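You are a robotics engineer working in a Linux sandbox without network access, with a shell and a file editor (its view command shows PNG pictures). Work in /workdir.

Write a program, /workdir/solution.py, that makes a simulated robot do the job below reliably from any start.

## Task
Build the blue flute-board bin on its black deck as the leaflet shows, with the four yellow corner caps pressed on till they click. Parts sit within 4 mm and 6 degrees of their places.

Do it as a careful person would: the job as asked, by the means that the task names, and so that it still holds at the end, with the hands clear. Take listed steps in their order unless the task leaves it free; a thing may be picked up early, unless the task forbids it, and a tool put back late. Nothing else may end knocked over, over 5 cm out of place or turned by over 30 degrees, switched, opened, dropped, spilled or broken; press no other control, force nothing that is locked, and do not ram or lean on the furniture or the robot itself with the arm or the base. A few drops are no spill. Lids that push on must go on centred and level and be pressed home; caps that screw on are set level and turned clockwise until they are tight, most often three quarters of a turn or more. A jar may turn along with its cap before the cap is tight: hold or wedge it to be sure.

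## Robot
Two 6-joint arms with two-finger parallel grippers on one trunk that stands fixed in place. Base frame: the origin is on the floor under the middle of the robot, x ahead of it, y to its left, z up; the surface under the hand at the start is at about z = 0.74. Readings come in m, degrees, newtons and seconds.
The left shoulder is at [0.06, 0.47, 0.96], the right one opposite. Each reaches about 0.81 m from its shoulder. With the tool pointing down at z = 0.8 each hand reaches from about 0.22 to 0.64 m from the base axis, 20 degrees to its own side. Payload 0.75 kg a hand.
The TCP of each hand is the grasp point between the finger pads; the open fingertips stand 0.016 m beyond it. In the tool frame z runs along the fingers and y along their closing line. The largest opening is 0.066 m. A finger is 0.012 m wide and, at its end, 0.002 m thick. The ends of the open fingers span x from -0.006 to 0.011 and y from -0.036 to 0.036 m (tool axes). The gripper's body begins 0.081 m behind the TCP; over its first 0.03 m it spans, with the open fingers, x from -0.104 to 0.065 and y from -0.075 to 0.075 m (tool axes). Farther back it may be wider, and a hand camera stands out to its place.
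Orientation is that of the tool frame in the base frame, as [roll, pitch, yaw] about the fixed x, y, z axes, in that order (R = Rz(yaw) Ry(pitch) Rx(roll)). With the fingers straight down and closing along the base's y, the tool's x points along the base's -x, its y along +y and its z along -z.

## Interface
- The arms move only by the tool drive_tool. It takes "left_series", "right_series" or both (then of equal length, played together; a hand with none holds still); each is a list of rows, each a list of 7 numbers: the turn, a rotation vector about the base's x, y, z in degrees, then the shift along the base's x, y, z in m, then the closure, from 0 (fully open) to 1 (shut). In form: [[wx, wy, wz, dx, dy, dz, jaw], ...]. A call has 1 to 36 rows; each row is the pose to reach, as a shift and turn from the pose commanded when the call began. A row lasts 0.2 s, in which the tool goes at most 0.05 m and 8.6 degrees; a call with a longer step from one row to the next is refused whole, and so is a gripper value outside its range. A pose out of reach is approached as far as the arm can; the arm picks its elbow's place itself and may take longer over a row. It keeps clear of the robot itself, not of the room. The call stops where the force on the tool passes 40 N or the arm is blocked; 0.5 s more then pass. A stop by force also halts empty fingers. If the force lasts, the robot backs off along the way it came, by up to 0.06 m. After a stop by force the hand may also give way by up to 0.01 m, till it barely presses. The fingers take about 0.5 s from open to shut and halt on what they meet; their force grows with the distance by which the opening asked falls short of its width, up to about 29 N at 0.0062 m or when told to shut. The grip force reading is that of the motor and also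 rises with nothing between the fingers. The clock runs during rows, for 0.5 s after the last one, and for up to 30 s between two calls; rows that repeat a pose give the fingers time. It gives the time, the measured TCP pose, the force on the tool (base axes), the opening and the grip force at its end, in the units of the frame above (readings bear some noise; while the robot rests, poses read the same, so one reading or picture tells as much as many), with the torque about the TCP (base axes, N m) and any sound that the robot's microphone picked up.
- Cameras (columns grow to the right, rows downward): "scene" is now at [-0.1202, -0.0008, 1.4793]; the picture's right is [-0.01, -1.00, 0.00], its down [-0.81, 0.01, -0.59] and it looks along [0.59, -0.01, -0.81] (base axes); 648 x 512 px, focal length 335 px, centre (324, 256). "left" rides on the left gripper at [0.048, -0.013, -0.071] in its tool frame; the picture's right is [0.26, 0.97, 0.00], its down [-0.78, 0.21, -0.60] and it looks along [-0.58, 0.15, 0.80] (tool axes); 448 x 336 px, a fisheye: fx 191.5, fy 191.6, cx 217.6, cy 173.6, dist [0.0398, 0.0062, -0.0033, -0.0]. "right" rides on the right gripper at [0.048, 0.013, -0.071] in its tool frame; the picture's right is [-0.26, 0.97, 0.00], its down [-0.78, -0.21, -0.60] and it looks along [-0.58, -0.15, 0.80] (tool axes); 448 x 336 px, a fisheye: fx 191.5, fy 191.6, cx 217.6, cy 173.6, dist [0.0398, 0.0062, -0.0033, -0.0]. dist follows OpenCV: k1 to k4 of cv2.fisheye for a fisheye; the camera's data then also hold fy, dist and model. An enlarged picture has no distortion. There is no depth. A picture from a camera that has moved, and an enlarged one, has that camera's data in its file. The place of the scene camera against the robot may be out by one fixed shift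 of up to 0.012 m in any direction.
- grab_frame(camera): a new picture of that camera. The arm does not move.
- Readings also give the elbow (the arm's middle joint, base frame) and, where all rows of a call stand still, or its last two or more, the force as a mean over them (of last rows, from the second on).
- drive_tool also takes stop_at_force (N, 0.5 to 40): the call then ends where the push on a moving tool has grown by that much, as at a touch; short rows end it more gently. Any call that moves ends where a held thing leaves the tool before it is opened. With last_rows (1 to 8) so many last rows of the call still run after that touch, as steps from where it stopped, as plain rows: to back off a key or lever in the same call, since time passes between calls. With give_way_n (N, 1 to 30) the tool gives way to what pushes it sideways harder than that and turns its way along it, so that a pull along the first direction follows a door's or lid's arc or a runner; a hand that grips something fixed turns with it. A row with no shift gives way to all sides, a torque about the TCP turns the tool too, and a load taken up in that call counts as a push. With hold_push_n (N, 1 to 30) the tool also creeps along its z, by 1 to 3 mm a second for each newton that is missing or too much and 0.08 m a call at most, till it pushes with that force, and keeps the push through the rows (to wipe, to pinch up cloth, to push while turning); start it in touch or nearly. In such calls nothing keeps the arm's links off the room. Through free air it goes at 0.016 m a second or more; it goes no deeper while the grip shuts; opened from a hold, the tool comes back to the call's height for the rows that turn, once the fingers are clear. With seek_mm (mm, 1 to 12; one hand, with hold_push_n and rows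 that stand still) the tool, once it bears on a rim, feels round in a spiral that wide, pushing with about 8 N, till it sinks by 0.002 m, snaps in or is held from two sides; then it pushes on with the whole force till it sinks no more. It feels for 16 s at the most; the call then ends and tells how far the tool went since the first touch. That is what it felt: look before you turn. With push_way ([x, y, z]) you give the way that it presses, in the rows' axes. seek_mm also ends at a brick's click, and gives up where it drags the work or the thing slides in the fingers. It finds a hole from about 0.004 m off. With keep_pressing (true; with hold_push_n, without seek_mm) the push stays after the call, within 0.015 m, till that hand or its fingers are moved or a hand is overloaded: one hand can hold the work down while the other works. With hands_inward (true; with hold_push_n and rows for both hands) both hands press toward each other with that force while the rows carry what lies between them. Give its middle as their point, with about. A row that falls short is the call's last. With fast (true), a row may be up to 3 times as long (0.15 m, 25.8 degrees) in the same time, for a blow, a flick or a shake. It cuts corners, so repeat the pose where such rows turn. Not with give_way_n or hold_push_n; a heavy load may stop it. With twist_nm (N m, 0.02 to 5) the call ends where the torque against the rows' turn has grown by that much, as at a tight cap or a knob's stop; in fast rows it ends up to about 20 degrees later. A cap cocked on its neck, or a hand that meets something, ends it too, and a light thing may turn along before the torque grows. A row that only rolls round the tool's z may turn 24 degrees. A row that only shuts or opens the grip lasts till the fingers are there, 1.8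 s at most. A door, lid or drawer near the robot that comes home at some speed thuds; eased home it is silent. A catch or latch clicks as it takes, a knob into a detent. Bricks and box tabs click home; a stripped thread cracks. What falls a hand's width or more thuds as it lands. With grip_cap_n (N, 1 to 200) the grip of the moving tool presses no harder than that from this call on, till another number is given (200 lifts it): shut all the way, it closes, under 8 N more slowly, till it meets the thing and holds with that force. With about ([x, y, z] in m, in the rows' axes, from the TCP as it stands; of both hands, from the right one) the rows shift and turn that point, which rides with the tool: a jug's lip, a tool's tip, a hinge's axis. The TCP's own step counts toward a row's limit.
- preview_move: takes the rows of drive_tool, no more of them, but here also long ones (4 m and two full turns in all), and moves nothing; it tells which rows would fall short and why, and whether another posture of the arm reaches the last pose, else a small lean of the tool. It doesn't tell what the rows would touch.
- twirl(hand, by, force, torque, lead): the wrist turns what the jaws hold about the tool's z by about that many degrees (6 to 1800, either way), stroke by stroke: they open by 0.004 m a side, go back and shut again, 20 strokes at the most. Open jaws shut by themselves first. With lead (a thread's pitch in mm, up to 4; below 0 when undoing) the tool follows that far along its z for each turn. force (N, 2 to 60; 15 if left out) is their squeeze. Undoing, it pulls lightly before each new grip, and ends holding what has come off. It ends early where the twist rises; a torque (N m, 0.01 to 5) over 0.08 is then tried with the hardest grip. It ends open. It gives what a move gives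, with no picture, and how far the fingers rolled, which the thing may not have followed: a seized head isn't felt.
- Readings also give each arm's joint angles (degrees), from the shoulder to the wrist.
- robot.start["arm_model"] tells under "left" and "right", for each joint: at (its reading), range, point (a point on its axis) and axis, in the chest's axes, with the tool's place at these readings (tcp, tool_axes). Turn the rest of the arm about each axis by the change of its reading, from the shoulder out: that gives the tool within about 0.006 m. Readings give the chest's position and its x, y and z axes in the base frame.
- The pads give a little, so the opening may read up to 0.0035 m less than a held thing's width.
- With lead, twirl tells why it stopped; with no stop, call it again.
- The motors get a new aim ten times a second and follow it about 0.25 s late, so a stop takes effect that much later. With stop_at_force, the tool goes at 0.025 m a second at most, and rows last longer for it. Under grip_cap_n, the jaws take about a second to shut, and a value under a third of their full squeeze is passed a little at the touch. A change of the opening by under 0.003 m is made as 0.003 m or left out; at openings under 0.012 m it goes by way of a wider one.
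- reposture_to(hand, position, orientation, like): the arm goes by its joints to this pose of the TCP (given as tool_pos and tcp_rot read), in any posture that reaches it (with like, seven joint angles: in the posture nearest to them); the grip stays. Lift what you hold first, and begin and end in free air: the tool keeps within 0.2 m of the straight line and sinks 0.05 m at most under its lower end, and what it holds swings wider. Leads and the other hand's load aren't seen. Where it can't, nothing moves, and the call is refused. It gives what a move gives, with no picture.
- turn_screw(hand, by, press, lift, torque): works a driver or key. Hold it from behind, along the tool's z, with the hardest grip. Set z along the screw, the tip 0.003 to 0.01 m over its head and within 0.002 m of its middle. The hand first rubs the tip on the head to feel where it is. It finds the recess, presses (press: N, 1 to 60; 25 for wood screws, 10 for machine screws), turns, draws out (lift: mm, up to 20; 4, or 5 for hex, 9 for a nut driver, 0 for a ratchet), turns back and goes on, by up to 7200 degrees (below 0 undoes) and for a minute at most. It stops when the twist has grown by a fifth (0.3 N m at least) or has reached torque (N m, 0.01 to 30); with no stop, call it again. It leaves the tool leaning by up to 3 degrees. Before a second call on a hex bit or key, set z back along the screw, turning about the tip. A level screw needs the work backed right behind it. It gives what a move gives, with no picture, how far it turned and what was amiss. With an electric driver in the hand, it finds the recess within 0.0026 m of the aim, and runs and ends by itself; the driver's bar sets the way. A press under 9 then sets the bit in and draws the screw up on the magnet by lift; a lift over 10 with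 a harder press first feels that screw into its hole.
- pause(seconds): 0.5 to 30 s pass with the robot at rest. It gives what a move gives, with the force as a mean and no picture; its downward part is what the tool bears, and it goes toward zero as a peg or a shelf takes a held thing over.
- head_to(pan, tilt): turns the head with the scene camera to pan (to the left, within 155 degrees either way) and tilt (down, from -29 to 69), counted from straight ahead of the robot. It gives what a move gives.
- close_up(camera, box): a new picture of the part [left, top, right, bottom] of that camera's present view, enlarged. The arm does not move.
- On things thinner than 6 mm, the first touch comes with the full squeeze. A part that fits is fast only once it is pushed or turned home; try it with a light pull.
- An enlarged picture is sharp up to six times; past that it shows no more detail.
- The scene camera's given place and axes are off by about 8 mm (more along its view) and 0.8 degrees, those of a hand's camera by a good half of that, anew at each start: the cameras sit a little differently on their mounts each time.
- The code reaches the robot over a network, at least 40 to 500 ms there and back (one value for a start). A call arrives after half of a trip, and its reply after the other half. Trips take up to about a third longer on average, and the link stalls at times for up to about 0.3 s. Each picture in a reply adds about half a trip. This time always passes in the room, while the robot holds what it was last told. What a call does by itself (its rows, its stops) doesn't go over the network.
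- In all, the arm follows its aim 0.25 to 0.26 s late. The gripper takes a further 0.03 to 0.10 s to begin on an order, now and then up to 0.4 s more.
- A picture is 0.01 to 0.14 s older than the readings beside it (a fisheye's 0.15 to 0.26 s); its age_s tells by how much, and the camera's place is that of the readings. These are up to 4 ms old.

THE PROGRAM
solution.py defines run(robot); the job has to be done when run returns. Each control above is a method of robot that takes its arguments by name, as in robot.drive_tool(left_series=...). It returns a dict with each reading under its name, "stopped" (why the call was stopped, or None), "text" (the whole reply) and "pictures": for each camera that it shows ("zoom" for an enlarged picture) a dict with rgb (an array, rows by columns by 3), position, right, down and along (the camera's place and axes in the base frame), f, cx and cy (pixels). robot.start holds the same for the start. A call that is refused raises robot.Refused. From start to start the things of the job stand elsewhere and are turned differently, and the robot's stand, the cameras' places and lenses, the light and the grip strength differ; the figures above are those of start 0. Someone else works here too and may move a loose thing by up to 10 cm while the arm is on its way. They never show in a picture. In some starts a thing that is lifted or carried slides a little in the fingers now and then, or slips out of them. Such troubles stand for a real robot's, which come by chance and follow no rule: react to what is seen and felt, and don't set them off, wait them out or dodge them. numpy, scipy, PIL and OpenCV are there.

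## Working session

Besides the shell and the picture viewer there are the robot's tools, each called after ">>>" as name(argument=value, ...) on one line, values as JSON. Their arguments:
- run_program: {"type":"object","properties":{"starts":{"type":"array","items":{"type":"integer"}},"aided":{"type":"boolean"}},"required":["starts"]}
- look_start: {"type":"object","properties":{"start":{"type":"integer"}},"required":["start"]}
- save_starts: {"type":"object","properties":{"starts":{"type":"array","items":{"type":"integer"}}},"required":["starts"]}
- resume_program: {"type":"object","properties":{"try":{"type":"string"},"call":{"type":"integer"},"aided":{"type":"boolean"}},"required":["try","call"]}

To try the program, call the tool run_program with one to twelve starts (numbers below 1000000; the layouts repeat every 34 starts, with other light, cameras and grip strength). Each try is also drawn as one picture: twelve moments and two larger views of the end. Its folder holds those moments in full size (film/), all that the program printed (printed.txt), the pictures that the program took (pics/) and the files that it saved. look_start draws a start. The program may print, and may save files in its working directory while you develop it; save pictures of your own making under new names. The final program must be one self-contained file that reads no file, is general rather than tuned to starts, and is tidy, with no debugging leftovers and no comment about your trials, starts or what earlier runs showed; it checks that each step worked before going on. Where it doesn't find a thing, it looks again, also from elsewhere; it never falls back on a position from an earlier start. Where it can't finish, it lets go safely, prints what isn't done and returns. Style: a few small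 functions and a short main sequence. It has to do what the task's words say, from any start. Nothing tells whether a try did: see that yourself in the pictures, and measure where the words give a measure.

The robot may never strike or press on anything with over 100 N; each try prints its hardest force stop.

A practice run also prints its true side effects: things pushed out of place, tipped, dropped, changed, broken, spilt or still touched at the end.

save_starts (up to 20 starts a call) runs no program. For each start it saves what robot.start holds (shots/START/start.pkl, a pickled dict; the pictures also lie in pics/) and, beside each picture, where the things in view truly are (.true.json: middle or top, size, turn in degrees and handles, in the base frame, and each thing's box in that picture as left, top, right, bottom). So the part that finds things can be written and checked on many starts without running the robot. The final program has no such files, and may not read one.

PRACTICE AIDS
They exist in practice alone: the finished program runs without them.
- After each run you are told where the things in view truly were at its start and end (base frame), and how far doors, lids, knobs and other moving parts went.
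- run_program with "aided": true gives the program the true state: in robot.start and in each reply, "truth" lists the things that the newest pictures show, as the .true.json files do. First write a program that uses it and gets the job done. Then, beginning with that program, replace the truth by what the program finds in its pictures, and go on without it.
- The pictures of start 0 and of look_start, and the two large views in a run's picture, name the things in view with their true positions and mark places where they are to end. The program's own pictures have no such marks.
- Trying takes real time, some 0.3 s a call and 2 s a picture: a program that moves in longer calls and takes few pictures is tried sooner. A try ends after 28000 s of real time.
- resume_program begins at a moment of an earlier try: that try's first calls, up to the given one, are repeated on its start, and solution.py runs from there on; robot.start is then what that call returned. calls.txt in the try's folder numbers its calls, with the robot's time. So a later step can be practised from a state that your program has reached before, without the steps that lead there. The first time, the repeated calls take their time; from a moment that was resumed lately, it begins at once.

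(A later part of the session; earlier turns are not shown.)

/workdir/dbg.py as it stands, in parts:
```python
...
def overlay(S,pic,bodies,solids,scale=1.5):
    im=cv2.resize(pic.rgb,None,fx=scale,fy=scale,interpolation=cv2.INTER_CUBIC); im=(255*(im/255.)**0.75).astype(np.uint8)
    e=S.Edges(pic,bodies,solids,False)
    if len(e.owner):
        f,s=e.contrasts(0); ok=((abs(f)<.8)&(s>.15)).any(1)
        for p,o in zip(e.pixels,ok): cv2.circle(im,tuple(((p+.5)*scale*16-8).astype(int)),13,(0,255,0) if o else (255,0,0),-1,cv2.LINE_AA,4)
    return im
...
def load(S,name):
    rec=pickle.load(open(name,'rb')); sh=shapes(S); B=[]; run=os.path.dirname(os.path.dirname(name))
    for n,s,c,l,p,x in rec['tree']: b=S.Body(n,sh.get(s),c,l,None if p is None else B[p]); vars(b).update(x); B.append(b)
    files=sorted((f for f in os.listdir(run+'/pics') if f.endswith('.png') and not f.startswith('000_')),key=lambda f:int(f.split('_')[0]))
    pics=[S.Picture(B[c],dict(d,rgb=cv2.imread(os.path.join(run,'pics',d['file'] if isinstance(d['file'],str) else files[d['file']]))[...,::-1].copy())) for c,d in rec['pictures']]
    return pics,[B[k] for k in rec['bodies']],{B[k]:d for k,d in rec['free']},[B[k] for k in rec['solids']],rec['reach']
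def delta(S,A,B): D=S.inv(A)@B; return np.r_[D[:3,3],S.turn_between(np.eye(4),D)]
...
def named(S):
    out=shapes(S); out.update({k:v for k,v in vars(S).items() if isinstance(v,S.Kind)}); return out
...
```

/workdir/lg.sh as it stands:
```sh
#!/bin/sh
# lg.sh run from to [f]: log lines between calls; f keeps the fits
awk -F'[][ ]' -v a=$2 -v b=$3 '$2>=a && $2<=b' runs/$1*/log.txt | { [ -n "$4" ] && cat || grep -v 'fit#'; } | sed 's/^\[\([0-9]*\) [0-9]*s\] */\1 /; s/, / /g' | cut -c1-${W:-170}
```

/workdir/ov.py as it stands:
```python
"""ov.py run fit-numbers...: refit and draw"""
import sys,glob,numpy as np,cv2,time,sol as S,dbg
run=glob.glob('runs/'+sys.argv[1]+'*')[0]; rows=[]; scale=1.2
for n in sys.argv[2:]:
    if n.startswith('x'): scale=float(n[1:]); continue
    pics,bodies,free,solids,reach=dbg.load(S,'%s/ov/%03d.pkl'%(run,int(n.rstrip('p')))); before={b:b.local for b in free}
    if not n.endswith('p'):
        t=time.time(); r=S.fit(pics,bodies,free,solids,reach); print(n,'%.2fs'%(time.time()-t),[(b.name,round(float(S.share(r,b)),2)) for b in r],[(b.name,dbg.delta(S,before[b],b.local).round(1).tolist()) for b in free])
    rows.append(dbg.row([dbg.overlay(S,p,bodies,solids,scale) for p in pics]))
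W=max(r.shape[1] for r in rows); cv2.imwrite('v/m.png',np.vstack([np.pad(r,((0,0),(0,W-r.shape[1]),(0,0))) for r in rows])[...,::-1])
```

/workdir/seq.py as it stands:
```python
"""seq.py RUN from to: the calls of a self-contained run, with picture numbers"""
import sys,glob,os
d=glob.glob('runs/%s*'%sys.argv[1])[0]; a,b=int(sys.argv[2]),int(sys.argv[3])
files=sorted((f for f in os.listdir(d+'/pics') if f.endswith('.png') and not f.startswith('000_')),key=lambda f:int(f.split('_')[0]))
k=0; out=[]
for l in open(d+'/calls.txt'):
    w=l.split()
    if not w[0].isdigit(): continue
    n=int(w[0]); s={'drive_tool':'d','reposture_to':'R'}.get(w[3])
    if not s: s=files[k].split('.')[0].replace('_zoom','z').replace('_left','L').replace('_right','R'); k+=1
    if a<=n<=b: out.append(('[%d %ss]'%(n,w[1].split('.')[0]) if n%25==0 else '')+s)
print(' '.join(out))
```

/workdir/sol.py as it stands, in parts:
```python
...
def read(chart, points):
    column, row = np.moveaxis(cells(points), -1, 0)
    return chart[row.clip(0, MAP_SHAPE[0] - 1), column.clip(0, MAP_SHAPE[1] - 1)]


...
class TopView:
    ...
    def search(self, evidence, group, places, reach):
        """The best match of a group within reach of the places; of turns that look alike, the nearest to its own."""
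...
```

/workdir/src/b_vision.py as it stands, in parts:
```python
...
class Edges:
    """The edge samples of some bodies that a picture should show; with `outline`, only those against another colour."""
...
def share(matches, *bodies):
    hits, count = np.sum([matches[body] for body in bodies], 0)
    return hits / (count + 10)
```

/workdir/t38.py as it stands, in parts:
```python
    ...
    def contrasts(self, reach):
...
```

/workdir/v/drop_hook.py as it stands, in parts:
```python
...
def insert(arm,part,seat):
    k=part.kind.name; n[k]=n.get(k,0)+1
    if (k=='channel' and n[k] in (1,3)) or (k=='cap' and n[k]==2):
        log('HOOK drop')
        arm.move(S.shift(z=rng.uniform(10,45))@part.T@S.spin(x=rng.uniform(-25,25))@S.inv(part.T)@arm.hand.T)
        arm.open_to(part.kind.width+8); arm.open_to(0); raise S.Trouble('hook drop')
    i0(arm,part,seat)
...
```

>>> run_program(starts=[26,25,21,62], aided=true)

```text
start 26: the program ran to its end; ended at 2006 s after 1602 calls; force stops 2, the hardest at 51 N; side effects: none; picture: runs/059_start26/film.png
truly, at the start (base frame, m): bin deck middle [0.38, 0.181, 0.754], turned -99.0 degrees; grooved corner post middle [0.55, -0.032, 0.806], turned -102.0 degrees; grooved corner post middle [0.538, -0.086, 0.806], turned -12.0 degrees; grooved corner post middle [0.527, -0.14, 0.806], turned -102.0 degrees; grooved corner post middle [0.515, -0.194, 0.806], turned -12.0 degrees; long bin wall middle [0.55, 0.473, 0.791], turned -86.0 degrees; edge channel middle [0.294, -0.119, 0.748], turned -150.0 degrees; long bin wall middle [0.6, 0.477, 0.791], turned -86.0 degrees; edge channel middle [0.37, -0.005, 0.748], turned -156.0 degrees; short bin wall middle [0.401, 0.464, 0.793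], turned -86.0 degrees; short bin wall middle [0.451, 0.467, 0.793], turned -86.0 degrees; short bin wall middle [0.501, 0.47, 0.793], turned -86.0 degrees; corner cap middle [0.551, 0.255, 0.748], turned 26.0 degrees; corner cap middle [0.232, 0.169, 0.748], turned 10.0 degrees; corner cap middle [0.423, -0.276, 0.748], turned 155.0 degrees; corner cap middle [0.439, -0.167, 0.748], turned 51.0 degrees
truly, at the end (base frame, m): bin deck middle [0.379, 0.055, 0.754], turned 73.0 degrees; grooved corner post middle [0.283, -0.02, 0.806], turned -17.0 degrees; grooved corner post middle [0.341, 0.171, 0.806], turned -107.0 degrees; grooved corner post middle [0.417, -0.061, 0.806], turned 73.0 degrees; grooved corner post middle [0.475, 0.13, 0.806], turned 163.0 degrees; long bin wall middle [0.446, 0.035, 0.811], turned 73.0 degrees; edge channel middle [0.446, 0.034, 0.85], turned 73.0 degrees; long bin wall middle [0.312, 0.075, 0.811], turned 73.0 degrees; edge channel middle [0.312, 0.075, 0.85], turned 73.0 degrees; short bin wall middle [0.378, 0.055, 0.791], turned -17.0 degrees; short bin wall middle [0.407, 0.15, 0.813], turned -17.0 degrees; short bin wall middle [0.35, -0.041, 0.813], turned -17.0 degrees; corner cap middle [0.341, 0.171, 0.866], turned -8.0 degrees; corner cap middle [0.475, 0.13, 0.866], turned 150.0 degrees; corner cap middle [0.283, -0.02, 0.866], turned -115.0 degrees; corner cap middle [0.464, -0.148, 0.755], turned -44.0 degrees
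Trouble: hook drop
Trouble: the right arm has stopped: stopped in row 3 (right hand): the force on the tool passed its limit at 51 N (the readings are from after the stop); the commanded pose is now the measured one
Trouble: the right arm has stopped: stopped in row 2 (right hand): the force on the tool passed its limit at 40 N (the readings are from after the stop); the commanded pose is now the measured one
Trouble: hook drop
Trouble: hook drop
Trouble: the cap is not where it was
Trouble: no cap can be taken
Trouble: no cap can be taken
Trouble: no cap can be taken
Trouble: no cap can be taken
Trouble: no cap can be taken
Trouble: no cap can be taken
Not finished. Still to be set: 1 x cap

start 25: the program ran to its end; ended at 1457 s after 1203 calls; force stops 0; side effects: fb edge0 on the floor; picture: runs/059_start25/film.png
truly, at the start (base frame, m): bin deck middle [0.463, 0.103, 0.754], turned -42.0 degrees; grooved corner post middle [0.491, -0.155, 0.806], turned -83.0 degrees; grooved corner post middle [0.497, -0.209, 0.806], turned 7.0 degrees; grooved corner post middle [0.504, -0.264, 0.806], turned -83.0 degrees; grooved corner post middle [0.51, -0.319, 0.806], turned 7.0 degrees; long bin wall middle [0.457, 0.367, 0.791], turned -109.0 degrees; edge channel middle [0.23, -0.21, 0.748], turned -92.0 degrees; long bin wall middle [0.504, 0.351, 0.791], turned -109.0 degrees; edge channel middle [0.335, -0.156, 0.748], turned -80.0 degrees; short bin wall middle [0.315, 0.414, 0.793], turned -109.0 degrees; short bin wall middle [0.362, 0.398, 0.793], turned -109.0 degrees; short bin wall middle [0.41, 0.382, 0.793], turned -109.0 degrees; corner cap middle [0.254, 0.034, 0.748], turned 96.0 degrees; corner cap middle [0.58, -0.125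, 0.748], turned -100.0 degrees; corner cap middle [0.4, -0.148, 0.748], turned 27.0 degrees; corner cap middle [0.404, -0.415, 0.748], turned 55.0 degrees
truly, at the end (base frame, m): bin deck middle [0.379, -0.019, 0.754], turned -143.0 degrees; grooved corner post middle [0.502, -0.015, 0.807], turned 127.0 degrees; grooved corner post middle [0.257, -0.023, 0.806], turned -53.0 degrees; grooved corner post middle [0.341, -0.135, 0.806], turned 37.0 degrees; grooved corner post middle [0.417, 0.097, 0.806], turned -143.0 degrees; long bin wall middle [0.421, -0.075, 0.811], turned -143.0 degrees; long bin wall middle [0.337, 0.036, 0.811], turned -143.0 degrees; edge channel middle [0.423, -0.074, 0.85], turned 37.0 degrees; short bin wall middle [0.378, -0.019, 0.791], turned 127.0 degrees; short bin wall middle [0.459, 0.041, 0.813], turned 127.0 degrees; short bin wall middle [0.299, -0.079, 0.813], turned 127.0 degrees; corner cap middle [0.254, 0.034, 0.748], turned 96.0 degrees; corner cap middle [0.58, -0.125, 0.748], turned -100.0 degrees; corner cap middle [0.4, -0.148, 0.748], turned 27.0 degrees; corner cap middle [0.404, -0.415, 0.748], turned 55.0 degrees; wall rack middle [0.408, 0.383, 0.751], turned -108.0 degrees
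Trouble: hook drop
Trouble: hook drop
Trouble: no channel can be taken
Trouble: no channel can be taken
Trouble: no channel can be taken
Trouble: no channel can be taken
Trouble: no channel can be taken
Trouble: no channel can be taken
Not finished. Still to be set: 1 x channel, 4 x cap

start 21: the program ran to its end; ended at 1827 s after 1539 calls; force stops 0; side effects: none; picture: runs/059_start21/film.png
truly, at the start (base frame, m): bin deck middle [0.41, 0.204, 0.754], turned -61.0 degrees; grooved corner post middle [0.457, -0.054, 0.806], turned -80.0 degrees; grooved corner post middle [0.467, -0.108, 0.806], turned 10.0 degrees; grooved corner post middle [0.476, -0.162, 0.806], turned -80.0 degrees; grooved corner post middle [0.485, -0.217, 0.806], turned 10.0 degrees; long bin wall middle [0.411, 0.474, 0.791], turned -94.0 degrees; edge channel middle [0.265, -0.082, 0.748], turned 87.0 degrees; long bin wall middle [0.461, 0.471, 0.791], turned -94.0 degrees; edge channel middle [0.332, -0.144, 0.748], turned 87.0 degrees; short bin wall middle [0.262, 0.483, 0.793], turned -94.0 degrees; short bin wall middle [0.312, 0.48, 0.793], turned -94.0 degrees; short bin wall middle [0.362, 0.477, 0.793], turned -94.0 degrees; corner cap middle [0.562, -0.001, 0.748], turned 98.0 degrees; corner cap middle [0.382, -0.163, 0.748], turned -104.0 degrees; corner cap middle [0.342, -0.318, 0.748], turned 2.0 degrees; corner cap middle [0.495, -0.3, 0.748], turned -76.0 degrees
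truly, at the end (base frame, m): bin deck middle [0.355, 0.086, 0.754], turned 108.0 degrees; grooved corner post middle [0.258, 0.16, 0.806], turned -72.0 degrees; grooved corner post middle [0.391, 0.203, 0.806], turned -162.0 degrees; grooved corner post middle [0.318, -0.031, 0.806], turned 18.0 degrees; grooved corner post middle [0.452, 0.012, 0.806], turned 108.0 degrees; long bin wall middle [0.288, 0.064, 0.811], turned -72.0 degrees; edge channel middle [0.422, 0.107, 0.85], turned 108.0 degrees; long bin wall middle [0.422, 0.107, 0.811], turned -72.0 degrees; edge channel middle [0.288, 0.064, 0.85], turned -72.0 degrees; short bin wall middle [0.353, 0.086, 0.791], turned -162.0 degrees; short bin wall middle [0.324, 0.181, 0.813], turned -162.0 degrees; short bin wall middle [0.384, -0.009, 0.813], turned -162.0 degrees; corner cap middle [0.258, 0.16, 0.866], turned 78.0 degrees; corner cap middle [0.406, -0.134, 0.755], turned -112.0 degrees; corner cap middle [0.452, 0.012, 0.866], turned -58.0 degrees; corner cap middle [0.318, -0.031, 0.866], turned -35.0 degrees
Trouble: hook drop
Trouble: hook drop
Trouble: the channel is not where it was
Trouble: hook drop
Trouble: no cap can be taken
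Trouble: no cap can be taken
Trouble: no cap can be taken
Trouble: no cap can be taken
Trouble: no cap can be taken
Trouble: no cap can be taken
Trouble: no cap can be taken
Not finished. Still to be set: 1 x cap

start 62: the program ran to its end; ended at 1922 s after 1469 calls; force stops 0; side effects: none; picture: runs/059_start62/film.png
truly, at the start (base frame, m): bin deck middle [0.479, 0.079, 0.754], turned -13.0 degrees; grooved corner post middle [0.581, -0.107, 0.806], turned -102.0 degrees; grooved corner post middle [0.569, -0.16, 0.806], turned -12.0 degrees; grooved corner post middle [0.557, -0.214, 0.806], turned -102.0 degrees; grooved corner post middle [0.545, -0.268, 0.806], turned -12.0 degrees; long bin wall middle [0.477, 0.312, 0.791], turned -127.0 degrees; edge channel middle [0.33, -0.155, 0.748], turned -98.0 degrees; long bin wall middle [0.516, 0.282, 0.791], turned -127.0 degrees; edge channel middle [0.4, -0.282, 0.748], turned 104.0 degrees; short bin wall middle [0.357, 0.403, 0.793], turned -127.0 degrees; short bin wall middle [0.397, 0.373, 0.793], turned -127.0 degrees; short bin wall middle [0.437, 0.343, 0.793], turned -127.0 degrees; corner cap middle [0.407, -0.085, 0.748], turned -110.0 degrees; corner cap middle [0.468, -0.315, 0.748], turned 147.0 degrees; corner cap middle [0.582, -0.347, 0.748], turned 83.0 degrees; corner cap middle [0.659, -0.118, 0.748], turned 54.0 degrees
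truly, at the end (base frame, m): bin deck middle [0.363, -0.144, 0.754], turned -178.0 degrees; grooved corner post middle [0.466, -0.21, 0.806], turned 92.0 degrees; grooved corner post middle [0.26, -0.079, 0.807], turned -87.0 degrees; grooved corner post middle [0.46, -0.07, 0.806], turned -177.0 degrees; grooved corner post middle [0.266, -0.219, 0.806], turned 2.0 degrees; long bin wall middle [0.366, -0.214, 0.811], turned 3.0 degrees; edge channel middle [0.366, -0.214, 0.85], turned 2.0 degrees; long bin wall middle [0.36, -0.074, 0.811], turned 3.0 degrees; edge channel middle [0.359, -0.074, 0.85], turned 3.0 degrees; short bin wall middle [0.364, -0.145, 0.791], turned 93.0 degrees; short bin wall middle [0.263, -0.149, 0.813], turned 92.0 degrees; short bin wall middle [0.463, -0.14, 0.813], turned 92.0 degrees; corner cap middle [0.266, -0.219, 0.866], turned 165.0 degrees; corner cap middle [0.466, -0.21, 0.866], turned 123.0 degrees; corner cap middle [0.26, -0.079, 0.866], turned 120.0 degrees; corner cap middle [0.46, -0.07, 0.866], turned 103.0 degrees
Trouble: hook drop
Trouble: the channel is not where it was
Trouble: hook drop
Trouble: hook drop
The bin is built.
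```

```bash
cd /workdir; rm -f v/HOOK.py; python - <<'E'
import glob,re
for f in sorted(glob.glob('runs/0[345]*/log.txt')):
    k=None; seen=False
    for l in open(f):
        m=re.search(r'TAKE (\w+) (.*?) \(',l)
        if m: k=m.groups(); seen=False
        m=re.search(r'offset .* grip (\[.*?\])',l)
        if m and not seen:
            g=eval(m.group(1))
            if max(abs(g[0]),abs(g[1]))>4.5: print(f[5:16],k,g,end=' | '); seen=True
E
echo; for r in 26 21 62 25; do echo == $r; grep -E 'HOOK|TROUBLE|POSTURE|ACROSS|LAY|TAKE (left|right) ch|DIFFERS|INSERT ch' runs/059_start$r/log.txt | sed 's/^\[\([0-9]*\) [0-9]*s\] */\1 /; s/, / /g; s/joints.*//; s/ (the read.*//' | awk '{k=$2 $3 $4} k!=p{print} {p=k}' | cut -c1-110 | head -$([ $r = 26 ] && echo 36 || echo 22); done
```

```text
031_start12 ('right', 'post') [6.7, 7.9, -3.1] | 031_start15 ('right', 'post') [8.1, 11.7, -2.8] | 031_start4/ ('left', 'channel') [4.7, -1.4, -3.9] | 031_start8/ ('left', 'short wall') [-0.0, 5.5, -0.2] | 034_start39 ('left', 'long wall') [0.3, -5.3, -0.6] | 034_start45 ('left', 'divider') [0.8, 7.1, -0.5] | 034_start48 ('right', 'post') [7.8, 10.2, -1.4] | 039_start45 ('left', 'short wall') [-6.1, 1.6, -0.5] | 039_start47 ('left', 'short wall') [5.0, -0.2, -10.2] | 039_start5/ ('left', 'long wall') [0.1, -4.9, 0.1] | 039_start52 ('left', 'short wall') [-4.8, 1.0, 4.0] | 040_start36 ('left', 'long wall') [0.6, 5.3, -1.3] | 040_start37 ('left', 'long wall') [0.7, 5.6, 0.5] | 040_start45 ('left', 'divider') [1.3, 6.8, -0.3] | 040_start47 ('right', 'post') [2.2, -5.2, -2.0] | 040_start52 ('right', 'post') [0.9, -5.3, -1.0] | 040_start52 ('left', 'long wall') [3.1, 6.5, -0.4] | 049_start36 ('left', 'long wall') [0.5, 5.3, -0.8] | 049_start40 ('left', 'long wall') [1.4, 7.9, -0.0] | 049_start41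 ('left', 'short wall') [1.1, 7.9, 0.3] | 049_start41 ('left', 'divider') [1.0, 8.3, 0.1] | 050_start43 ('left', 'long wall') [2.5, 7.5, -0.9] | 050_start51 ('left', 'long wall') [5.1, -0.7, -0.2] | 050_start73 ('right', 'post') [-0.4, -4.7, -0.7] | 050_start73 ('left', 'long wall') [1.2, -5.0, -0.6] | 052_start49 ('left', 'divider') [-5.4, 3.1, 0.3] | 052_start74 ('left', 'long wall') [4.7, -1.2, -0.8] | 052_start76 ('left', 'short wall') [0.8, 6.9, -0.1] | 053_start68 ('right', 'post') [-2.1, -18.8, -1.2] | 053_start68 ('left', 'short wall') [0.9, 4.9, -0.8] | 055_start21 ('left', 'divider') [0.8, 6.8, -0.9] | 058_start24 ('right', 'channel') [-4.6, -1.6, 0.7] | 058_start25 ('left', 'divider') [-1.7, 4.7, 0.7] | 058_start26 ('left', 'channel') [4.8, 0.5, -11.4] | 058_start26 ('left', 'channel') [5.2, 2.5, -4.3] | 058_start26 ('left', 'channel') [4.6, 0.6, -2.3] | 058_start26 ('left', 'channel') [5.8, 3.3, 0.2] | 058_start28 ('left', 'long wall') [0.2, 4.9, -0.3] | 059_start21 ('left', 'short wall') [0.6, 6.8, -0.1] | 059_start25 ('left', 'long wall') [-0.2, 7.8, 0.2] | 059_start25 ('left', 'divider') [-0.2, 6.4, 0.4] | 059_start26 ('left', 'short wall') [1.5, 5.1, 0.7] | 059_start62 ('left', 'short wall') [-5.9, 3.7, 0.1] | 
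== 26
690 TAKE left channel (381,5,24) lean 10 head 24 tilt 0 cost 0.3
716 HOOK drop
719 TROUBLE hook drop
728 POSTURE channel (369,33,-158) 16 False shown
728 DIFFERS ['channel(358,23,-159) e[-63.0 -142.0 2.0] a9 tilt90']
728 TAKE left channel (369,33,-158) lean 30 head 22 tilt 0 cost 1.5
752 ACROSS right cost 7.1 [376.7 31.6 994.6 54.1 -1.9 77.7]
784 DIFFERS ['channel(273,-405,15) e[-10.0 6.0 -10.0] a4 tilt8']
784 LAY channel (540,-420,0)
798 POSTURE channel (559,-404,1) 12 True shown
798 TAKE left channel (307,-110,30) lean 10 head -150 tilt -12 cost 4.5
822 INSERT channel (0,70,0) 
899 TAKE right channel (559,-404,1) lean 10 head 1 tilt 0 cost 0.0
918 TROUBLE the right arm has stopped: stopped in row 3 (right hand): the force on the tool passed its limit a
928 POSTURE channel (573,-409,2) 12 True shown
928 TAKE right channel (573,-409,2) lean 10 head 2 tilt 0 cost 0.8
943 TROUBLE the right arm has stopped: stopped in row 2 (right hand): the force on the tool passed its limit a
953 POSTURE channel (573,-408,2) 12 True shown
953 TAKE right channel (573,-408,2) lean 20 head 2 tilt 0 cost 0.8
980 HOOK drop
983 TROUBLE hook drop
992 POSTURE channel (566,-409,0) 12 True shown
992 TAKE right channel (566,-409,0) lean 10 head 0 tilt 0 cost 0.7
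1017 INSERT channel (0,-70,180) 
1160 HOOK drop
1163 TROUBLE hook drop
1172 POSTURE cap (482,-141,0) 30 True MISTAKEN
1172 DIFFERS ['cap(464,-148,-44) e[-42.0 -128.0 -7.0] a-0 tilt90']
1231 POSTURE cap (482,-141,0) 30 True MISTAKEN
1231 DIFFERS ['cap(464,-148,-44) e[-158.0 87.0 110.0] a0 tilt90']
1289 POSTURE cap (482,-141,0) 30 True shown
1289 DIFFERS ['cap(464,-148,-44) e[5.0 -4.0 -7.0] a0 tilt90']
1328 TROUBLE the cap is not where it was
1336 POSTURE cap (482,-141,0) 30 True MISTAKEN
1336 DIFFERS ['cap(464,-148,-44) e[-181.0 128.0 111.0] a0 tilt90']
1341 POSTURE cap (478,-137,-2) 30 False MISTAKEN
== 21
675 TAKE left channel (260,-79,-93) lean 10 head -93 tilt 0 cost 0.8
703 HOOK drop
706 TROUBLE hook drop
715 POSTURE channel (254,-77,-96) 12 True shown
715 TAKE left channel (254,-77,-96) lean 10 head -96 tilt -6 cost 1.5
741 INSERT channel (0,-70,180) 
783 TAKE left channel (328,-141,-93) lean 30 head -93 tilt 0 cost 1.7
806 HOOK drop
809 TROUBLE hook drop
818 POSTURE channel (337,-139,-91) 16 False shown
818 DIFFERS ['channel(341,-142,89) e[103.0 271.0 104.0] a-29 tilt90']
818 TAKE left channel (337,-139,-91) lean 20 head -91 tilt 0 cost 0.6
832 TROUBLE the channel is not where it was
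841 POSTURE channel (288,-178,-90) 16 False shown
841 DIFFERS ['channel(292,-181,90) e[152.0 310.0 104.0] a-30 tilt90']
841 TAKE left channel (288,-178,-90) lean 30 head -90 tilt 0 cost 0.7
867 ACROSS right cost 4.7 [396.2 45.1 1042.4 47.1 29.5 -42.9]
904 DIFFERS ['channel(236,-402,-159) e[8.0 -6.0 12.0] a-1 tilt10']
904 LAY channel (480,-420,0)
918 POSTURE channel (480,-420,-1) 12 True shown
949 TAKE right channel (480,-420,-1) lean 10 head -1 tilt 0 cost 0.4
972 INSERT channel (0,70,0) 
== 62
14 DIFFERS ['cap(659,-118,54) e[-77.0 -229.0 0.0] a0 tilt0']
31 POSTURE cap (652,-120,-15) 30 True shown
715 TAKE right channel (323,-155,82) lean 10 head 82 tilt 0 cost 1.2
738 HOOK drop
741 TROUBLE hook drop
750 POSTURE channel (352,-157,83) 12 False shown
750 DIFFERS ['channel(359,-156,-96) e[41.0 -126.0 0.0] a20 tilt180']
750 TAKE right channel (392,-282,-76) lean 10 head 104 tilt 0 cost 1.3
773 INSERT channel (0,-70,0) 
811 DIFFERS ['channel(359,-156,-96) e[-80.0 230.0 103.0] a17 tilt180']
811 TAKE right channel (352,-157,83) lean 40 head 83 tilt 0 cost 4.6
823 TROUBLE the channel is not where it was
832 POSTURE channel (268,-199,86) 12 False shown
832 DIFFERS ['channel(275,-199,-94) e[4.0 273.0 103.0] a15 tilt180']
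832 TAKE left channel (268,-199,86) lean 30 head -94 tilt 6 cost 5.0
855 ACROSS right cost 7.4 [403.6 -35.8 1003.4 -88.9 93.4 -114.1]
890 DIFFERS ['channel(243,-415,28) e[2.0 10.0 -2.0] a-8 tilt25']
890 LAY channel (520,-480,180)
904 POSTURE channel (522,-478,1) 12 True shown
935 TAKE right channel (523,-478,1) lean 10 head 1 tilt 0 cost 0.0
960 HOOK drop
963 TROUBLE hook drop
== 25
755 TAKE left channel (330,-154,-80) lean 30 head -80 tilt 0 cost 1.9
784 HOOK drop
787 TROUBLE hook drop
796 POSTURE channel (328,-154,-80) 16 False shown
796 DIFFERS ['channel(333,-156,-79) e[-104.0 -55.0 2.0] a-13 tilt90']
796 TAKE left channel (328,-154,-80) lean 20 head -80 tilt 0 cost 0.7
823 ACROSS right cost 5.3 [404.2 53.3 994.0 61.0 22.6 -28.7]
861 DIFFERS ['channel(245,-422,22) e[0.0 15.0 -13.0] a-2 tilt16']
861 LAY channel (480,-500,0)
875 POSTURE channel (481,-497,-0) 12 True shown
906 TAKE right channel (481,-497,-0) lean 10 head -0 tilt 0 cost 0.1
928 INSERT channel (0,70,180) 
975 TAKE right channel (224,-207,88) lean 10 head 88 tilt 12 cost 3.7
1002 HOOK drop
1005 TROUBLE hook drop
1013 DIFFERS ['channel(130,-229,-38) e[291.0 154.0 807.0] a75 tilt99']
1018 POSTURE channel (170,534,-90) 12 True MISTAKEN
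1019 POSTURE channel (170,133,-90) 12 True MISTAKEN
1020 POSTURE channel (182,316,-90) 12 True MISTAKEN
1021 POSTURE channel (178,535,-90) 16 False MISTAKEN
1022 POSTURE channel (182,187,90) 12 True MISTAKEN
1023 POSTURE channel (169,-265,-90) 12 True MISTAKEN
```

```bash
cd /workdir; W=200 ./lg.sh 059_start26 899 980 f | sed 's/ [a-z][a-z]=0\.[0-9]*\( [a-z][a-z]=0\.[0-9]*\)\{5,\}/ ../' | grep -v says | cut -c1-160; python seq.py 059_start26 899 920
```

```text
899 fit#739 0.8s .. | deck[0.5 -1.7 0.0 0.1 -0.0 -1.3] cap[
899 TAKE right channel (559,-404,1) lean 10 head 1 tilt 0 cost 0.0
903 fit#740 0.3s .. | hand[-3.7 -3.6 -4.5 -3.2 -1.0 0.3]
903 fit#741 0.1s .. | hand[-5.9 -4.1 6.8 -1.3 0.7 0.4]
903 fit#742 0.1s .. | hand[-9.1 -5.2 -0.6 -3.0 -0.9 0.4]
903 fit#743 0.1s .. | hand[-1.1 -3.3 3.9 -1.1 0.9 0.3]
906 fit#744 0.2s ch=0.86 ca=0.75 | 
910 fit#759 0.3s ch=0.46 ca=0.78 | hand[0.1 3.1 0.6 -0.4 0.2 -0.9]
910 fit#760 0.2s ch=0.47 ca=0.78 | hand[-0.0 3.2 0.1 -0.4 0.3 -0.9]
910 fit#761 0.2s ch=0.81 ca=0.81 | hand[4.2 6.7 -14.5 -14.0 1.2 1.6]
917 fit#776 0.3s ch=0.47 ca=0.76 | hand[-0.2 -0.8 -0.1 0.1 -0.3 0.7] channel[0.8 -2.6 0.0 0.0 -0.0 0.3]
917 fit#777 0.2s ch=0.60 ca=0.77 | hand[-3.1 17.7 -15.8 1.6 0.0 0.7] channel[0.9 -2.7 -0.1 0.0 -0.0 0.3]
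917 fit#778 0.2s ch=0.60 ca=0.79 | hand[-10.2 18.3 -15.1 1.7 -0.8 0.3] channel[0.9 -2.7 -0.0 0.0 0.0 0.3] cap[0.1 -0.2 -0.0 0.0 0.0 1.4]
918 TROUBLE the right arm has stopped: stopped in row 3 (right hand): the force on the tool passed its limit at 51 N (the readings are from after the stop); the
924 SURVEY
928 POSTURE channel (573,-409,2) 12 True shown
928 fit#815 1.0s .. | 
928 TAKE right channel (573,-409,2) lean 10 head 2 tilt 0 cost 0.8
932 fit#816 0.2s .. | hand[-0.1 -3.8 -0.1 0.7 -0.0 -0.1]
932 fit#817 0.2s .. | 
932 fit#818 0.2s .. | hand[-0.4 0.8 0.1 -1.2 0.2 0.3]
932 fit#819 0.2s .. | hand[0.3 -2.4 1.0 -1.2 0.4 0.2]
935 fit#820 0.2s ch=0.82 ca=0.70 | hand[0.3 -2.0 -0.8 -1.0 0.1 0.1]
940 fit#835 0.2s ch=0.41 ca=0.72 | hand[-0.0 0.1 0.0 -0.2 0.2 -0.9]
940 fit#836 0.2s ch=0.42 ca=0.72 | hand[-0.2 0.1 -0.0 -0.2 0.2 -1.0]
940 fit#837 0.2s ch=0.75 ca=0.71 | hand[-3.9 5.1 -7.8 -12.1 0.1 1.1] cap[0.0 -0.0 0.0 0.0 0.0 0.8]
943 TROUBLE the right arm has stopped: stopped in row 2 (right hand): the force on the tool passed its limit at 40 N (the readings are from after the stop); the
949 SURVEY
953 POSTURE channel (573,-408,2) 12 True shown
953 fit#888 0.9s .. | 
953 TAKE right channel (573,-408,2) lean 20 head 2 tilt 0 cost 0.8
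957 fit#889 0.2s .. | 
957 fit#890 0.2s .. | 
957 fit#891 0.2s .. | hand[-0.8 1.4 -1.4 -1.1 -0.0 0.5]
957 fit#892 0.1s .. | hand[-8.2 -2.9 1.1 -1.0 -2.0 0.6]
960 fit#893 0.3s ch=0.70 ca=0.78 | 
964 fit#908 0.3s ch=0.48 ca=0.79 | hand[0.0 1.1 0.2 -0.6 0.4 -1.5]
964 fit#909 0.2s ch=0.47 ca=0.77 | hand[-0.0 1.2 0.1 -0.7 0.4 -1.5]
964 fit#910 0.2s ch=0.70 ca=0.80 | hand[-1.1 12.4 1.7 -1.2 3.2 -0.7] cap[0.0 0.0 0.0 -0.0 0.0 1.1]
971 fit#925 0.1s ch=0.70 ca=0.80 | hand[0.7 4.3 1.0 -0.0 0.4 -0.1]
980 fit#926 0.2s ch=0.71 | hand[1.5 0.7 0.8 0.5 -0.1 -0.0] grip[0.0 -0.0 -3.1 -0.1 0.1 0.1]
980 HOOK drop
957z [900 1098s]d d d 961R 962R 963z 964z d 966R 967z 968z d d d d 973R 974z 975z d d d
```

```bash
cd /workdir; python ov.py 059_start26 x0.9 759 761 > /dev/null; cat > an10.py <<'E'
import glob,re,pickle,sys,numpy as np
n=0
for f in sorted(sum((glob.glob('runs/%s*/log.txt'%p) for p in sys.argv[1:]),[])):
    L=open(f).read().split('\n'); prev=None
    for k,l in enumerate(L):
        m=re.search(r'^\[(\d+).*fit#(\d+) \S+ (\w\w)=(\S+).*hand\[(.*?)\]',l)
        if not m: continue
        d=np.array(m.group(5).split(),float)
        if np.linalg.norm(d[3:])<3.5 and np.linalg.norm(d[:3])<12: continue
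        rec=pickle.load(open(f[:-7]+'ov/%03d.pkl'%int(m.group(2)),'rb'))
        if len(rec['pictures'])!=3 or len(rec['free'])<2 or not any(rec['tree'][b][0]=='grip' for b,_ in rec['free']): continue
        first=[re.search(r'fit#\d+ \S+ \w\w=(\S+)',x).group(1) for x in L[max(0,k-3):k+3] if x.startswith('[%s '%m.group(1)) and 'fit#' in x]
        print(f[5:16],m.group(1),'#'+m.group(2),m.group(3),m.group(4),first,'reach',rec['reach'],'%.0fmm %.1fdeg'%(np.linalg.norm(d[:3]),np.linalg.norm(d[3:])))
E
python an10.py 049 05 | cut -c1-120
```

```text
050_start49 69 #039 po 0.49 ['0.43', '0.45', '0.49'] reach 25 20mm 6.4deg
050_start49 104 #057 po 0.60 ['0.54', '0.59', '0.60'] reach 25 3mm 3.6deg
050_start49 111 #060 po 0.28 ['0.52', '0.50', '0.28'] reach 25 8mm 4.5deg
050_start49 132 #072 po 0.28 ['0.42', '0.44', '0.28'] reach 25 23mm 2.5deg
053_start70 708 #343 ch 0.72 ['0.59', '0.72'] reach 10 4mm 4.9deg
053_start86 1049 #784 ca 0.75 ['0.51', '0.75'] reach 10 12mm 4.4deg
058_start26 764 #704 ch 0.87 ['0.87'] reach 5 13mm 2.0deg
059_start26 910 #761 ch 0.81 ['0.46', '0.47', '0.81'] reach 25 17mm 14.1deg
059_start26 917 #777 ch 0.60 ['0.47', '0.60', '0.60'] reach 10 24mm 1.7deg
059_start26 917 #778 ch 0.60 ['0.47', '0.60', '0.60'] reach 25 26mm 1.9deg
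059_start26 940 #837 ch 0.75 ['0.41', '0.42', '0.75'] reach 25 10mm 12.2deg
059_start26 964 #910 ch 0.70 ['0.48', '0.47', '0.70'] reach 25 13mm 3.5deg
```

View /workdir/v/m.png

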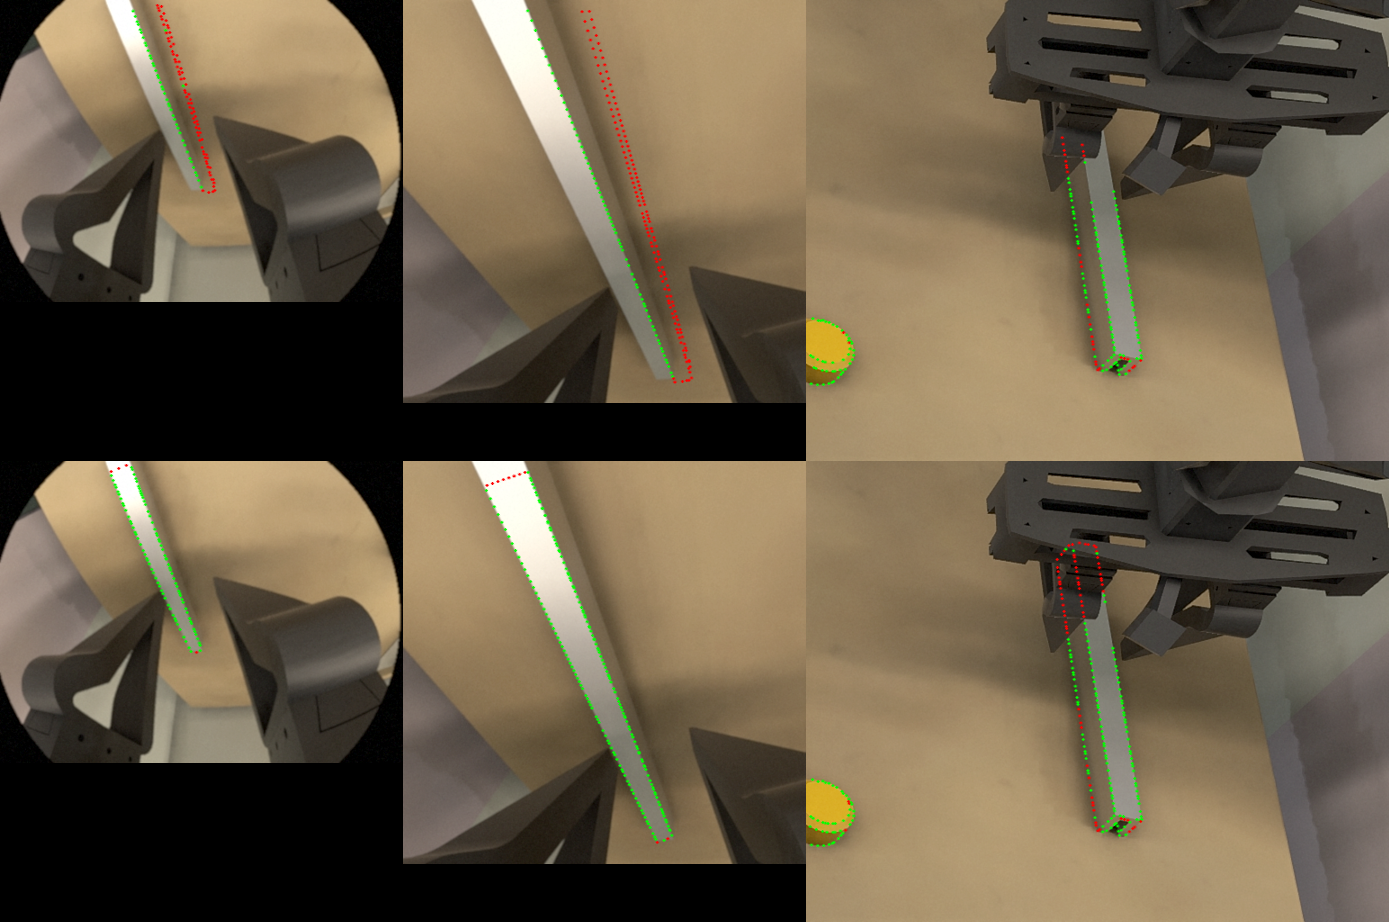

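```bash
cd /workdir; cat > t40.py <<'E'
"""grip looks with and without the fingers"""
from t38 import *
import pickle
def looks(pats):
    for f in sorted(sum((glob.glob('runs/%s*/log.txt'%p) for p in pats),[])):
        on=False; last=None
        for l in open(f):
            if re.search('TAKE \w+ (channel|cap)',l): on=True
            elif re.search('INSERT|SURVEY|ACROSS|LAY',l): on=False
            m=re.search(r'^\[(\d+).*fit#(\d+) \S+ (ch|ca)=',l)
            if m and on and m.group(1)!=last:
                p=f[:-7]+'ov/%03d.pkl'%int(m.group(2)); r=pickle.load(open(p,'rb'))
                if len(r['pictures'])==3 and r['tree'][r['bodies'][0]][4] is None: last=m.group(1); yield p
def both(p):
    out=[]
    for w in (0,1):
        P,B,F,So,R=dbg.load(S,p); hand=P[0].camera.parent; fs=[b for b in So if b.name=='finger' and b.parent is hand]
        r=S.fit(P,B+fs*w,F,So,R); e=S.Edges(P[2],fs,So); f,s=e.contrasts(0) if len(e.owner) else (np.zeros((0,4)),)*2
        out.append((S.inv(B[0].T)@hand.T,S.share(r,B[0]),((abs(f)<.8)&(s>.15)).any(1).sum(),len(f),sum(r[b][1] for b in B[1:])))
    return out
if __name__=='__main__':
    V=[]
    for p in looks(sys.argv[1:]):
        a,b=both(p); d=dbg.delta(S,a[0],b[0]); V.append([*d,a[1]*100,b[1]*100,a[2],b[2],b[3]])
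        if S.norm(d[:3])>3 or S.norm(d[3:])>1.5: print(p[5:16],p[-7:-4],d,'share %.2f %.2f'%(a[1],b[1]),'fingers',a[2],b[2],b[3],'others',a[4])
    V=np.array(V); print(len(V),'mean',V.mean(0),'sd',V.std(0),'median abs',np.median(abs(V[:,:6]),0))
E
(timeout 570 python t40.py 059_start26 059_start21 058_start24 > v/o0.txt 2>&1 & timeout 570 python t40.py 059_start62 059_start25 058_start25 058_start28 > v/o1.txt 2>&1; wait); cat v/o0.txt v/o1.txt
```

```text
/workdir/t40.py:8: SyntaxWarning: invalid escape sequence '\w'
  if re.search('TAKE \w+ (channel|cap)',l): on=True
82 mean [ 0.1  0.  -0.1  0.  -0.   0.  80.3 80.4  9.3 20.6 29.2] sd [ 0.6  0.2  0.3  0.2  0.2  0.2 15.4 15.3 15.3 25.6 28.6] median abs [0.1 0.  0.1 0.1 0.  0. ]
/workdir/t40.py:8: SyntaxWarning: invalid escape sequence '\w'
  if re.search('TAKE \w+ (channel|cap)',l): on=True
059_start25 648 [-0.5 -0.2 -0.3 -2.7  0.2  0.5] share 0.87 0.92 fingers 25 12 43 others 70
059_start62 115 [-3.4  0.4 -0.9  0.2  1.2 -0.1] share 0.80 0.81 fingers 5 58 59 others 353
059_start62 130 [-4.6 -0.7  0.5 -0.9  0.2  0.1] share 0.84 0.82 fingers 5 45 47 others 351
059_start62 145 [-3.7 -0.   0.7 -0.   0.4 -0.1] share 0.85 0.89 fingers 8 41 44 others 351
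86 mean [-0.1 -0.1 -0.  -0.1  0.  -0.  83.6 83.6 13.  23.5 31.3] sd [ 0.8  0.3  0.3  0.3  0.2  0.1 10.9 11.  13.9 21.9 27.3] median abs [0.1 0.  0.1 0.1 0.  0. ]
```

```bash
cd /workdir; cat > t41.py <<'E'
from t38 import *
rows=[]
for n in (741,744):
    P,B,F,So,R=dbg.load(S,'runs/059_start26/ov/%03d.pkl'%n); hand=P[0].camera.parent; fs=[b for b in So if b.name=='finger' and b.parent is hand]
    r=S.fit(P,B,F,So,R); print([(b.name,*map(int,v)) for b,v in r.items() if v[1]])
    rows+=[dbg.overlay(S,p,B+fs,So,1) for p in P]
cv2.imwrite('v/m.png',dbg.row(rows)[...,::-1])
E
python t41.py; python - <<'E'
import sys; sys.path.insert(0,'/workdir')
import glob,pickle,dbg,sol as S,numpy as np
names=dbg.named(S); names['robot']=None
class Un(pickle.Unpickler):
    def persistent_load(s,k): return names[k]
for f in sorted(glob.glob('/workdir/runs/059_start26/state_*.pkl'),key=lambda f:int(f.split('_')[-1][:-4])):
    n=int(f.split('_')[-1][:-4])
    if 600<n<1250:
        r=Un(open(f,'rb')).load(); print(n,dbg.delta(S,np.eye(4),r.right.error).round(1),end=' | ')
E
```

```text
[('stand', 12, 22), ('channel', 54, 54)]
[('channel', 367, 418), ('cap', 42, 46)]
658 [ 11.2 -11.3  -4.6  -3.3   2.6  -0.5] | 687 [ 11.2 -11.3  -4.6  -3.3   2.6  -0.5] | 724 [ 11.2 -11.3  -4.6  -3.3   2.6  -0.5] | 781 [ 11.2   1.9 -10.6  -1.8   4.5   2.6] | 794 [-0.1 -1.  -0.9 -0.4  0.1 -0.1] | 866 [-0.1 -1.  -0.9 -0.4  0.1 -0.1] | 896 [-0.1 -1.  -0.9 -0.4  0.1 -0.1] | 924 [ 5.2 15.7 28.6 16.7 -1.1 -0.2] | 949 [ 2.6  1.3  9.  15.6 -0.5  0.9] | 988 [10.7 15.5  0.1  2.9  1.1  1. ] | 1061 [ 10.7 -10.4  -3.5  -3.    2.1  -0.7] | 1135 [ 10.7 -10.4  -3.5  -3.    2.1  -0.7] | 1168 [15.9 -0.8 -2.6 -1.8  2.6  1.3] | 1227 [ 12.3 -11.5  -4.3  -2.7   2.6   0.2] | 
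```

View /workdir/v/m.png

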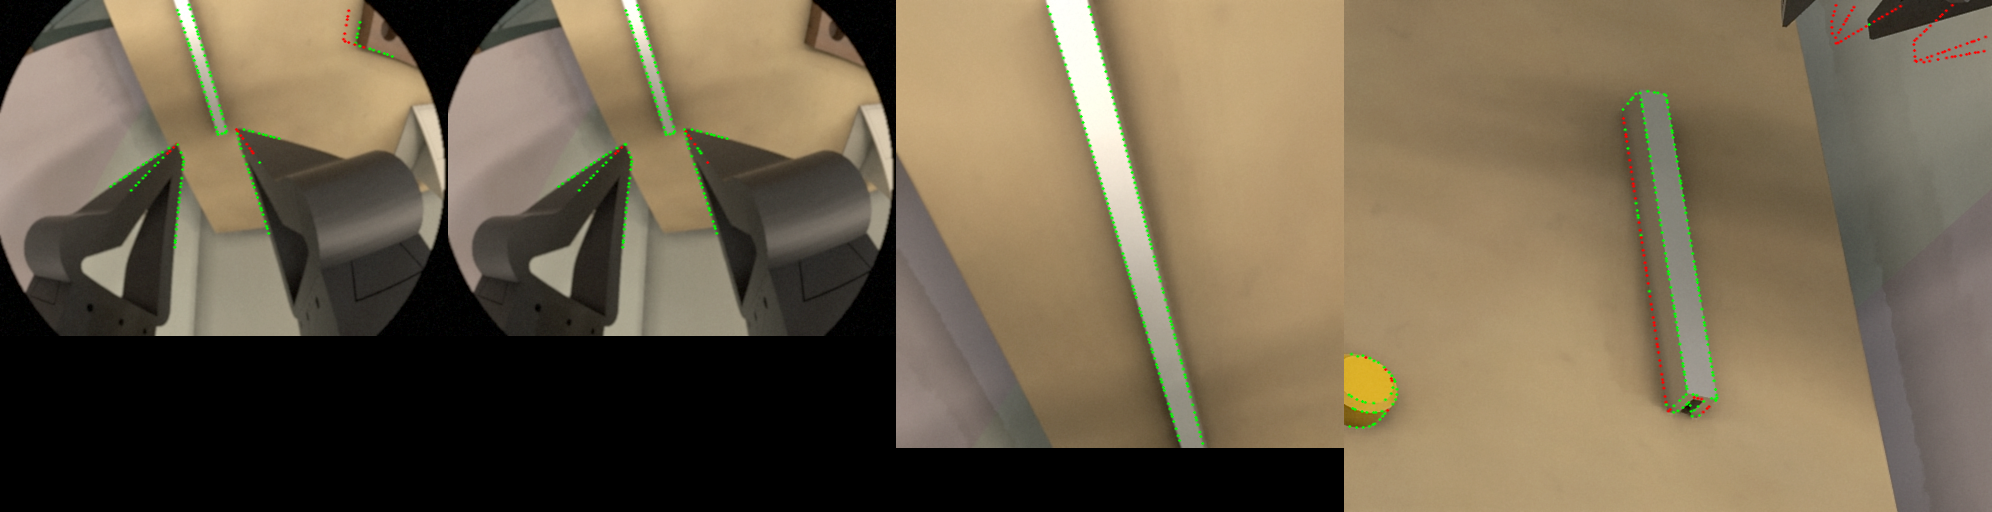

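```bash
cd /workdir; cat > t42.py <<'E'
from t38 import *
import pickle
C=[]
for f in sorted(glob.glob('runs/05[389]*/log.txt')):
    last=None; ctx=''
    for l in open(f):
        m=re.search(r'(TAKE \w+ \w+ \S+|LAY \w+ \S+|INSERT \w+|DRAG|ACROSS|SURVEY)',l)
        if m: ctx=m.group(1)
        m=re.search(r'^\[(\d+).*fit#(\d+) ',l)
        if m and m.group(1)!=last:
            last=m.group(1); p=f[:-7]+'ov/%03d.pkl'%int(m.group(2)); r=pickle.load(open(p,'rb'))
            if len(r['pictures'])==1 and r['reach']==30:
                P,B,F,So,R=dbg.load(S,p); C.append((len(S.Edges(P[0],B,So).owner),f[5:16],last,ctx))
C.sort(); print(len(C),np.percentile([c[0] for c in C],[2,5,10,20,50])); 
for c in C[:26]: print(*c,end=' | ')
E
timeout 570 python t42.py
```

```text
615 [ 55.1 117.7 152.4 252.8 386. ]
0 059_start62 1031 LAY channel (440,580,-150) | 2 059_start26 787 LAY channel (540,-420,0) | 9 058_start28 1026 TAKE right cap (640,-113,-15) | 12 053_start86 1042 TAKE right cap (646,-170,6) | 22 053_start70 973 TAKE left cap (218,-54,6) | 26 053_start72 974 TAKE left cap (625,236,-10) | 27 053_start68 981 TAKE left cap (221,-79,-13) | 28 059_start62 1273 TAKE right cap (635,-292,6) | 33 059_start62 1413 TAKE right cap (652,-120,-16) | 44 059_start21 907 LAY channel (480,-420,0) | 44 059_start62 893 LAY channel (520,-480,180) | 50 059_start62 1104 LAY channel (520,-460,0) | 54 059_start26 957 TAKE right channel (573,-408,2) | 58 059_start25 864 LAY channel (480,-500,0) | 59 058_start25 1224 TAKE right cap (398,-413,3) | 60 059_start21 1013 TAKE right cap (490,-297,6) | 61 053_start69 843 TAKE right cap (513,-122,2) | 64 059_start26 996 TAKE right channel (566,-409,0) | 76 053_start69 1035 TAKE right cap (191,-134,6) | 76 053_start71 677 TAKE right channel (565,-490,-29)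 | 85 059_start26 903 TAKE right channel (559,-404,1) | 85 059_start26 932 TAKE right channel (573,-409,2) | 95 059_start26 1235 TAKE left cap (242,177,-7) | 97 059_start62 1070 ACROSS | 98 053_start86 983 TAKE right cap (528,-348,12) | 105 053_start68 1066 TAKE left cap (559,56,-12) | 
```

```bash
cd /workdir; cat > t43.py <<'E'
from t38 import *
for run,n in (('059_start26',761),('059_start26',778),('059_start26',837),('059_start26',910),('053_start70',343),('053_start86',784),('050_start49',39),('050_start49',57)):
    out=[]
    for rot in (None,2,1):
        P,B,F,So,R=dbg.load(S,'runs/%s/ov/%03d.pkl'%(run,n)); hand=P[0].camera.parent; b=hand.local
        if rot: F[hand]=[*F[hand][:3],rot,rot,rot]
        r=S.fit(P,B,F,So,R); out.append('%.2f %s'%(S.share(r,B[0]),dbg.delta(S,b,hand.local).round().astype(int)))
    print(run,n,*out,sep='  |  ')
E
python t43.py
```

```text
059_start26  |  761  |  0.81 [  4   7 -14 -14   1   2]  |  0.71 [ 0 17 -6  0  1 -1]  |  0.71 [ 1 17 -6  0  1 -1]
059_start26  |  778  |  0.60 [-10  18 -15   2  -1   0]  |  0.64 [ -7  18 -17   1  -1   1]  |  0.64 [ -8  18 -17   0   0   1]
059_start26  |  837  |  0.75 [ -4   5  -8 -12   0   1]  |  0.67 [-9 13 -2  0  0 -1]  |  0.67 [-8 13 -2  0  0 -1]
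059_start26  |  910  |  0.70 [-1 12  2 -1  3 -1]  |  0.86 [-2 14  6  4  3 -2]  |  0.69 [ 4 13  0  0  2 -1]
053_start70  |  343  |  0.68 [-2  2 -4 -5  0  1]  |  0.68 [-2  2 -4 -5  0  1]  |  0.59 [-1  2 -2  0  0  0]
053_start86  |  784  |  0.84 [ 8  4 -6 -1 -2 -4]  |  0.84 [ 8  4 -6 -1 -2 -4]  |  0.84 [ 8  5 -7 -1 -1 -4]
050_start49  |  39  |  0.50 [  6   4 -18  -5   2  -4]  |  0.48 [  3   3 -14  -4   2  -2]  |  0.38 [ 1  5 -9 -1  0 -1]
050_start49  |  57  |  0.60 [ 6 -3  0 -3 -1  1]  |  0.58 [ 2 -4 -2 -3  0  0]  |  0.57 [-2 -1 -3 -2  1  0]
```

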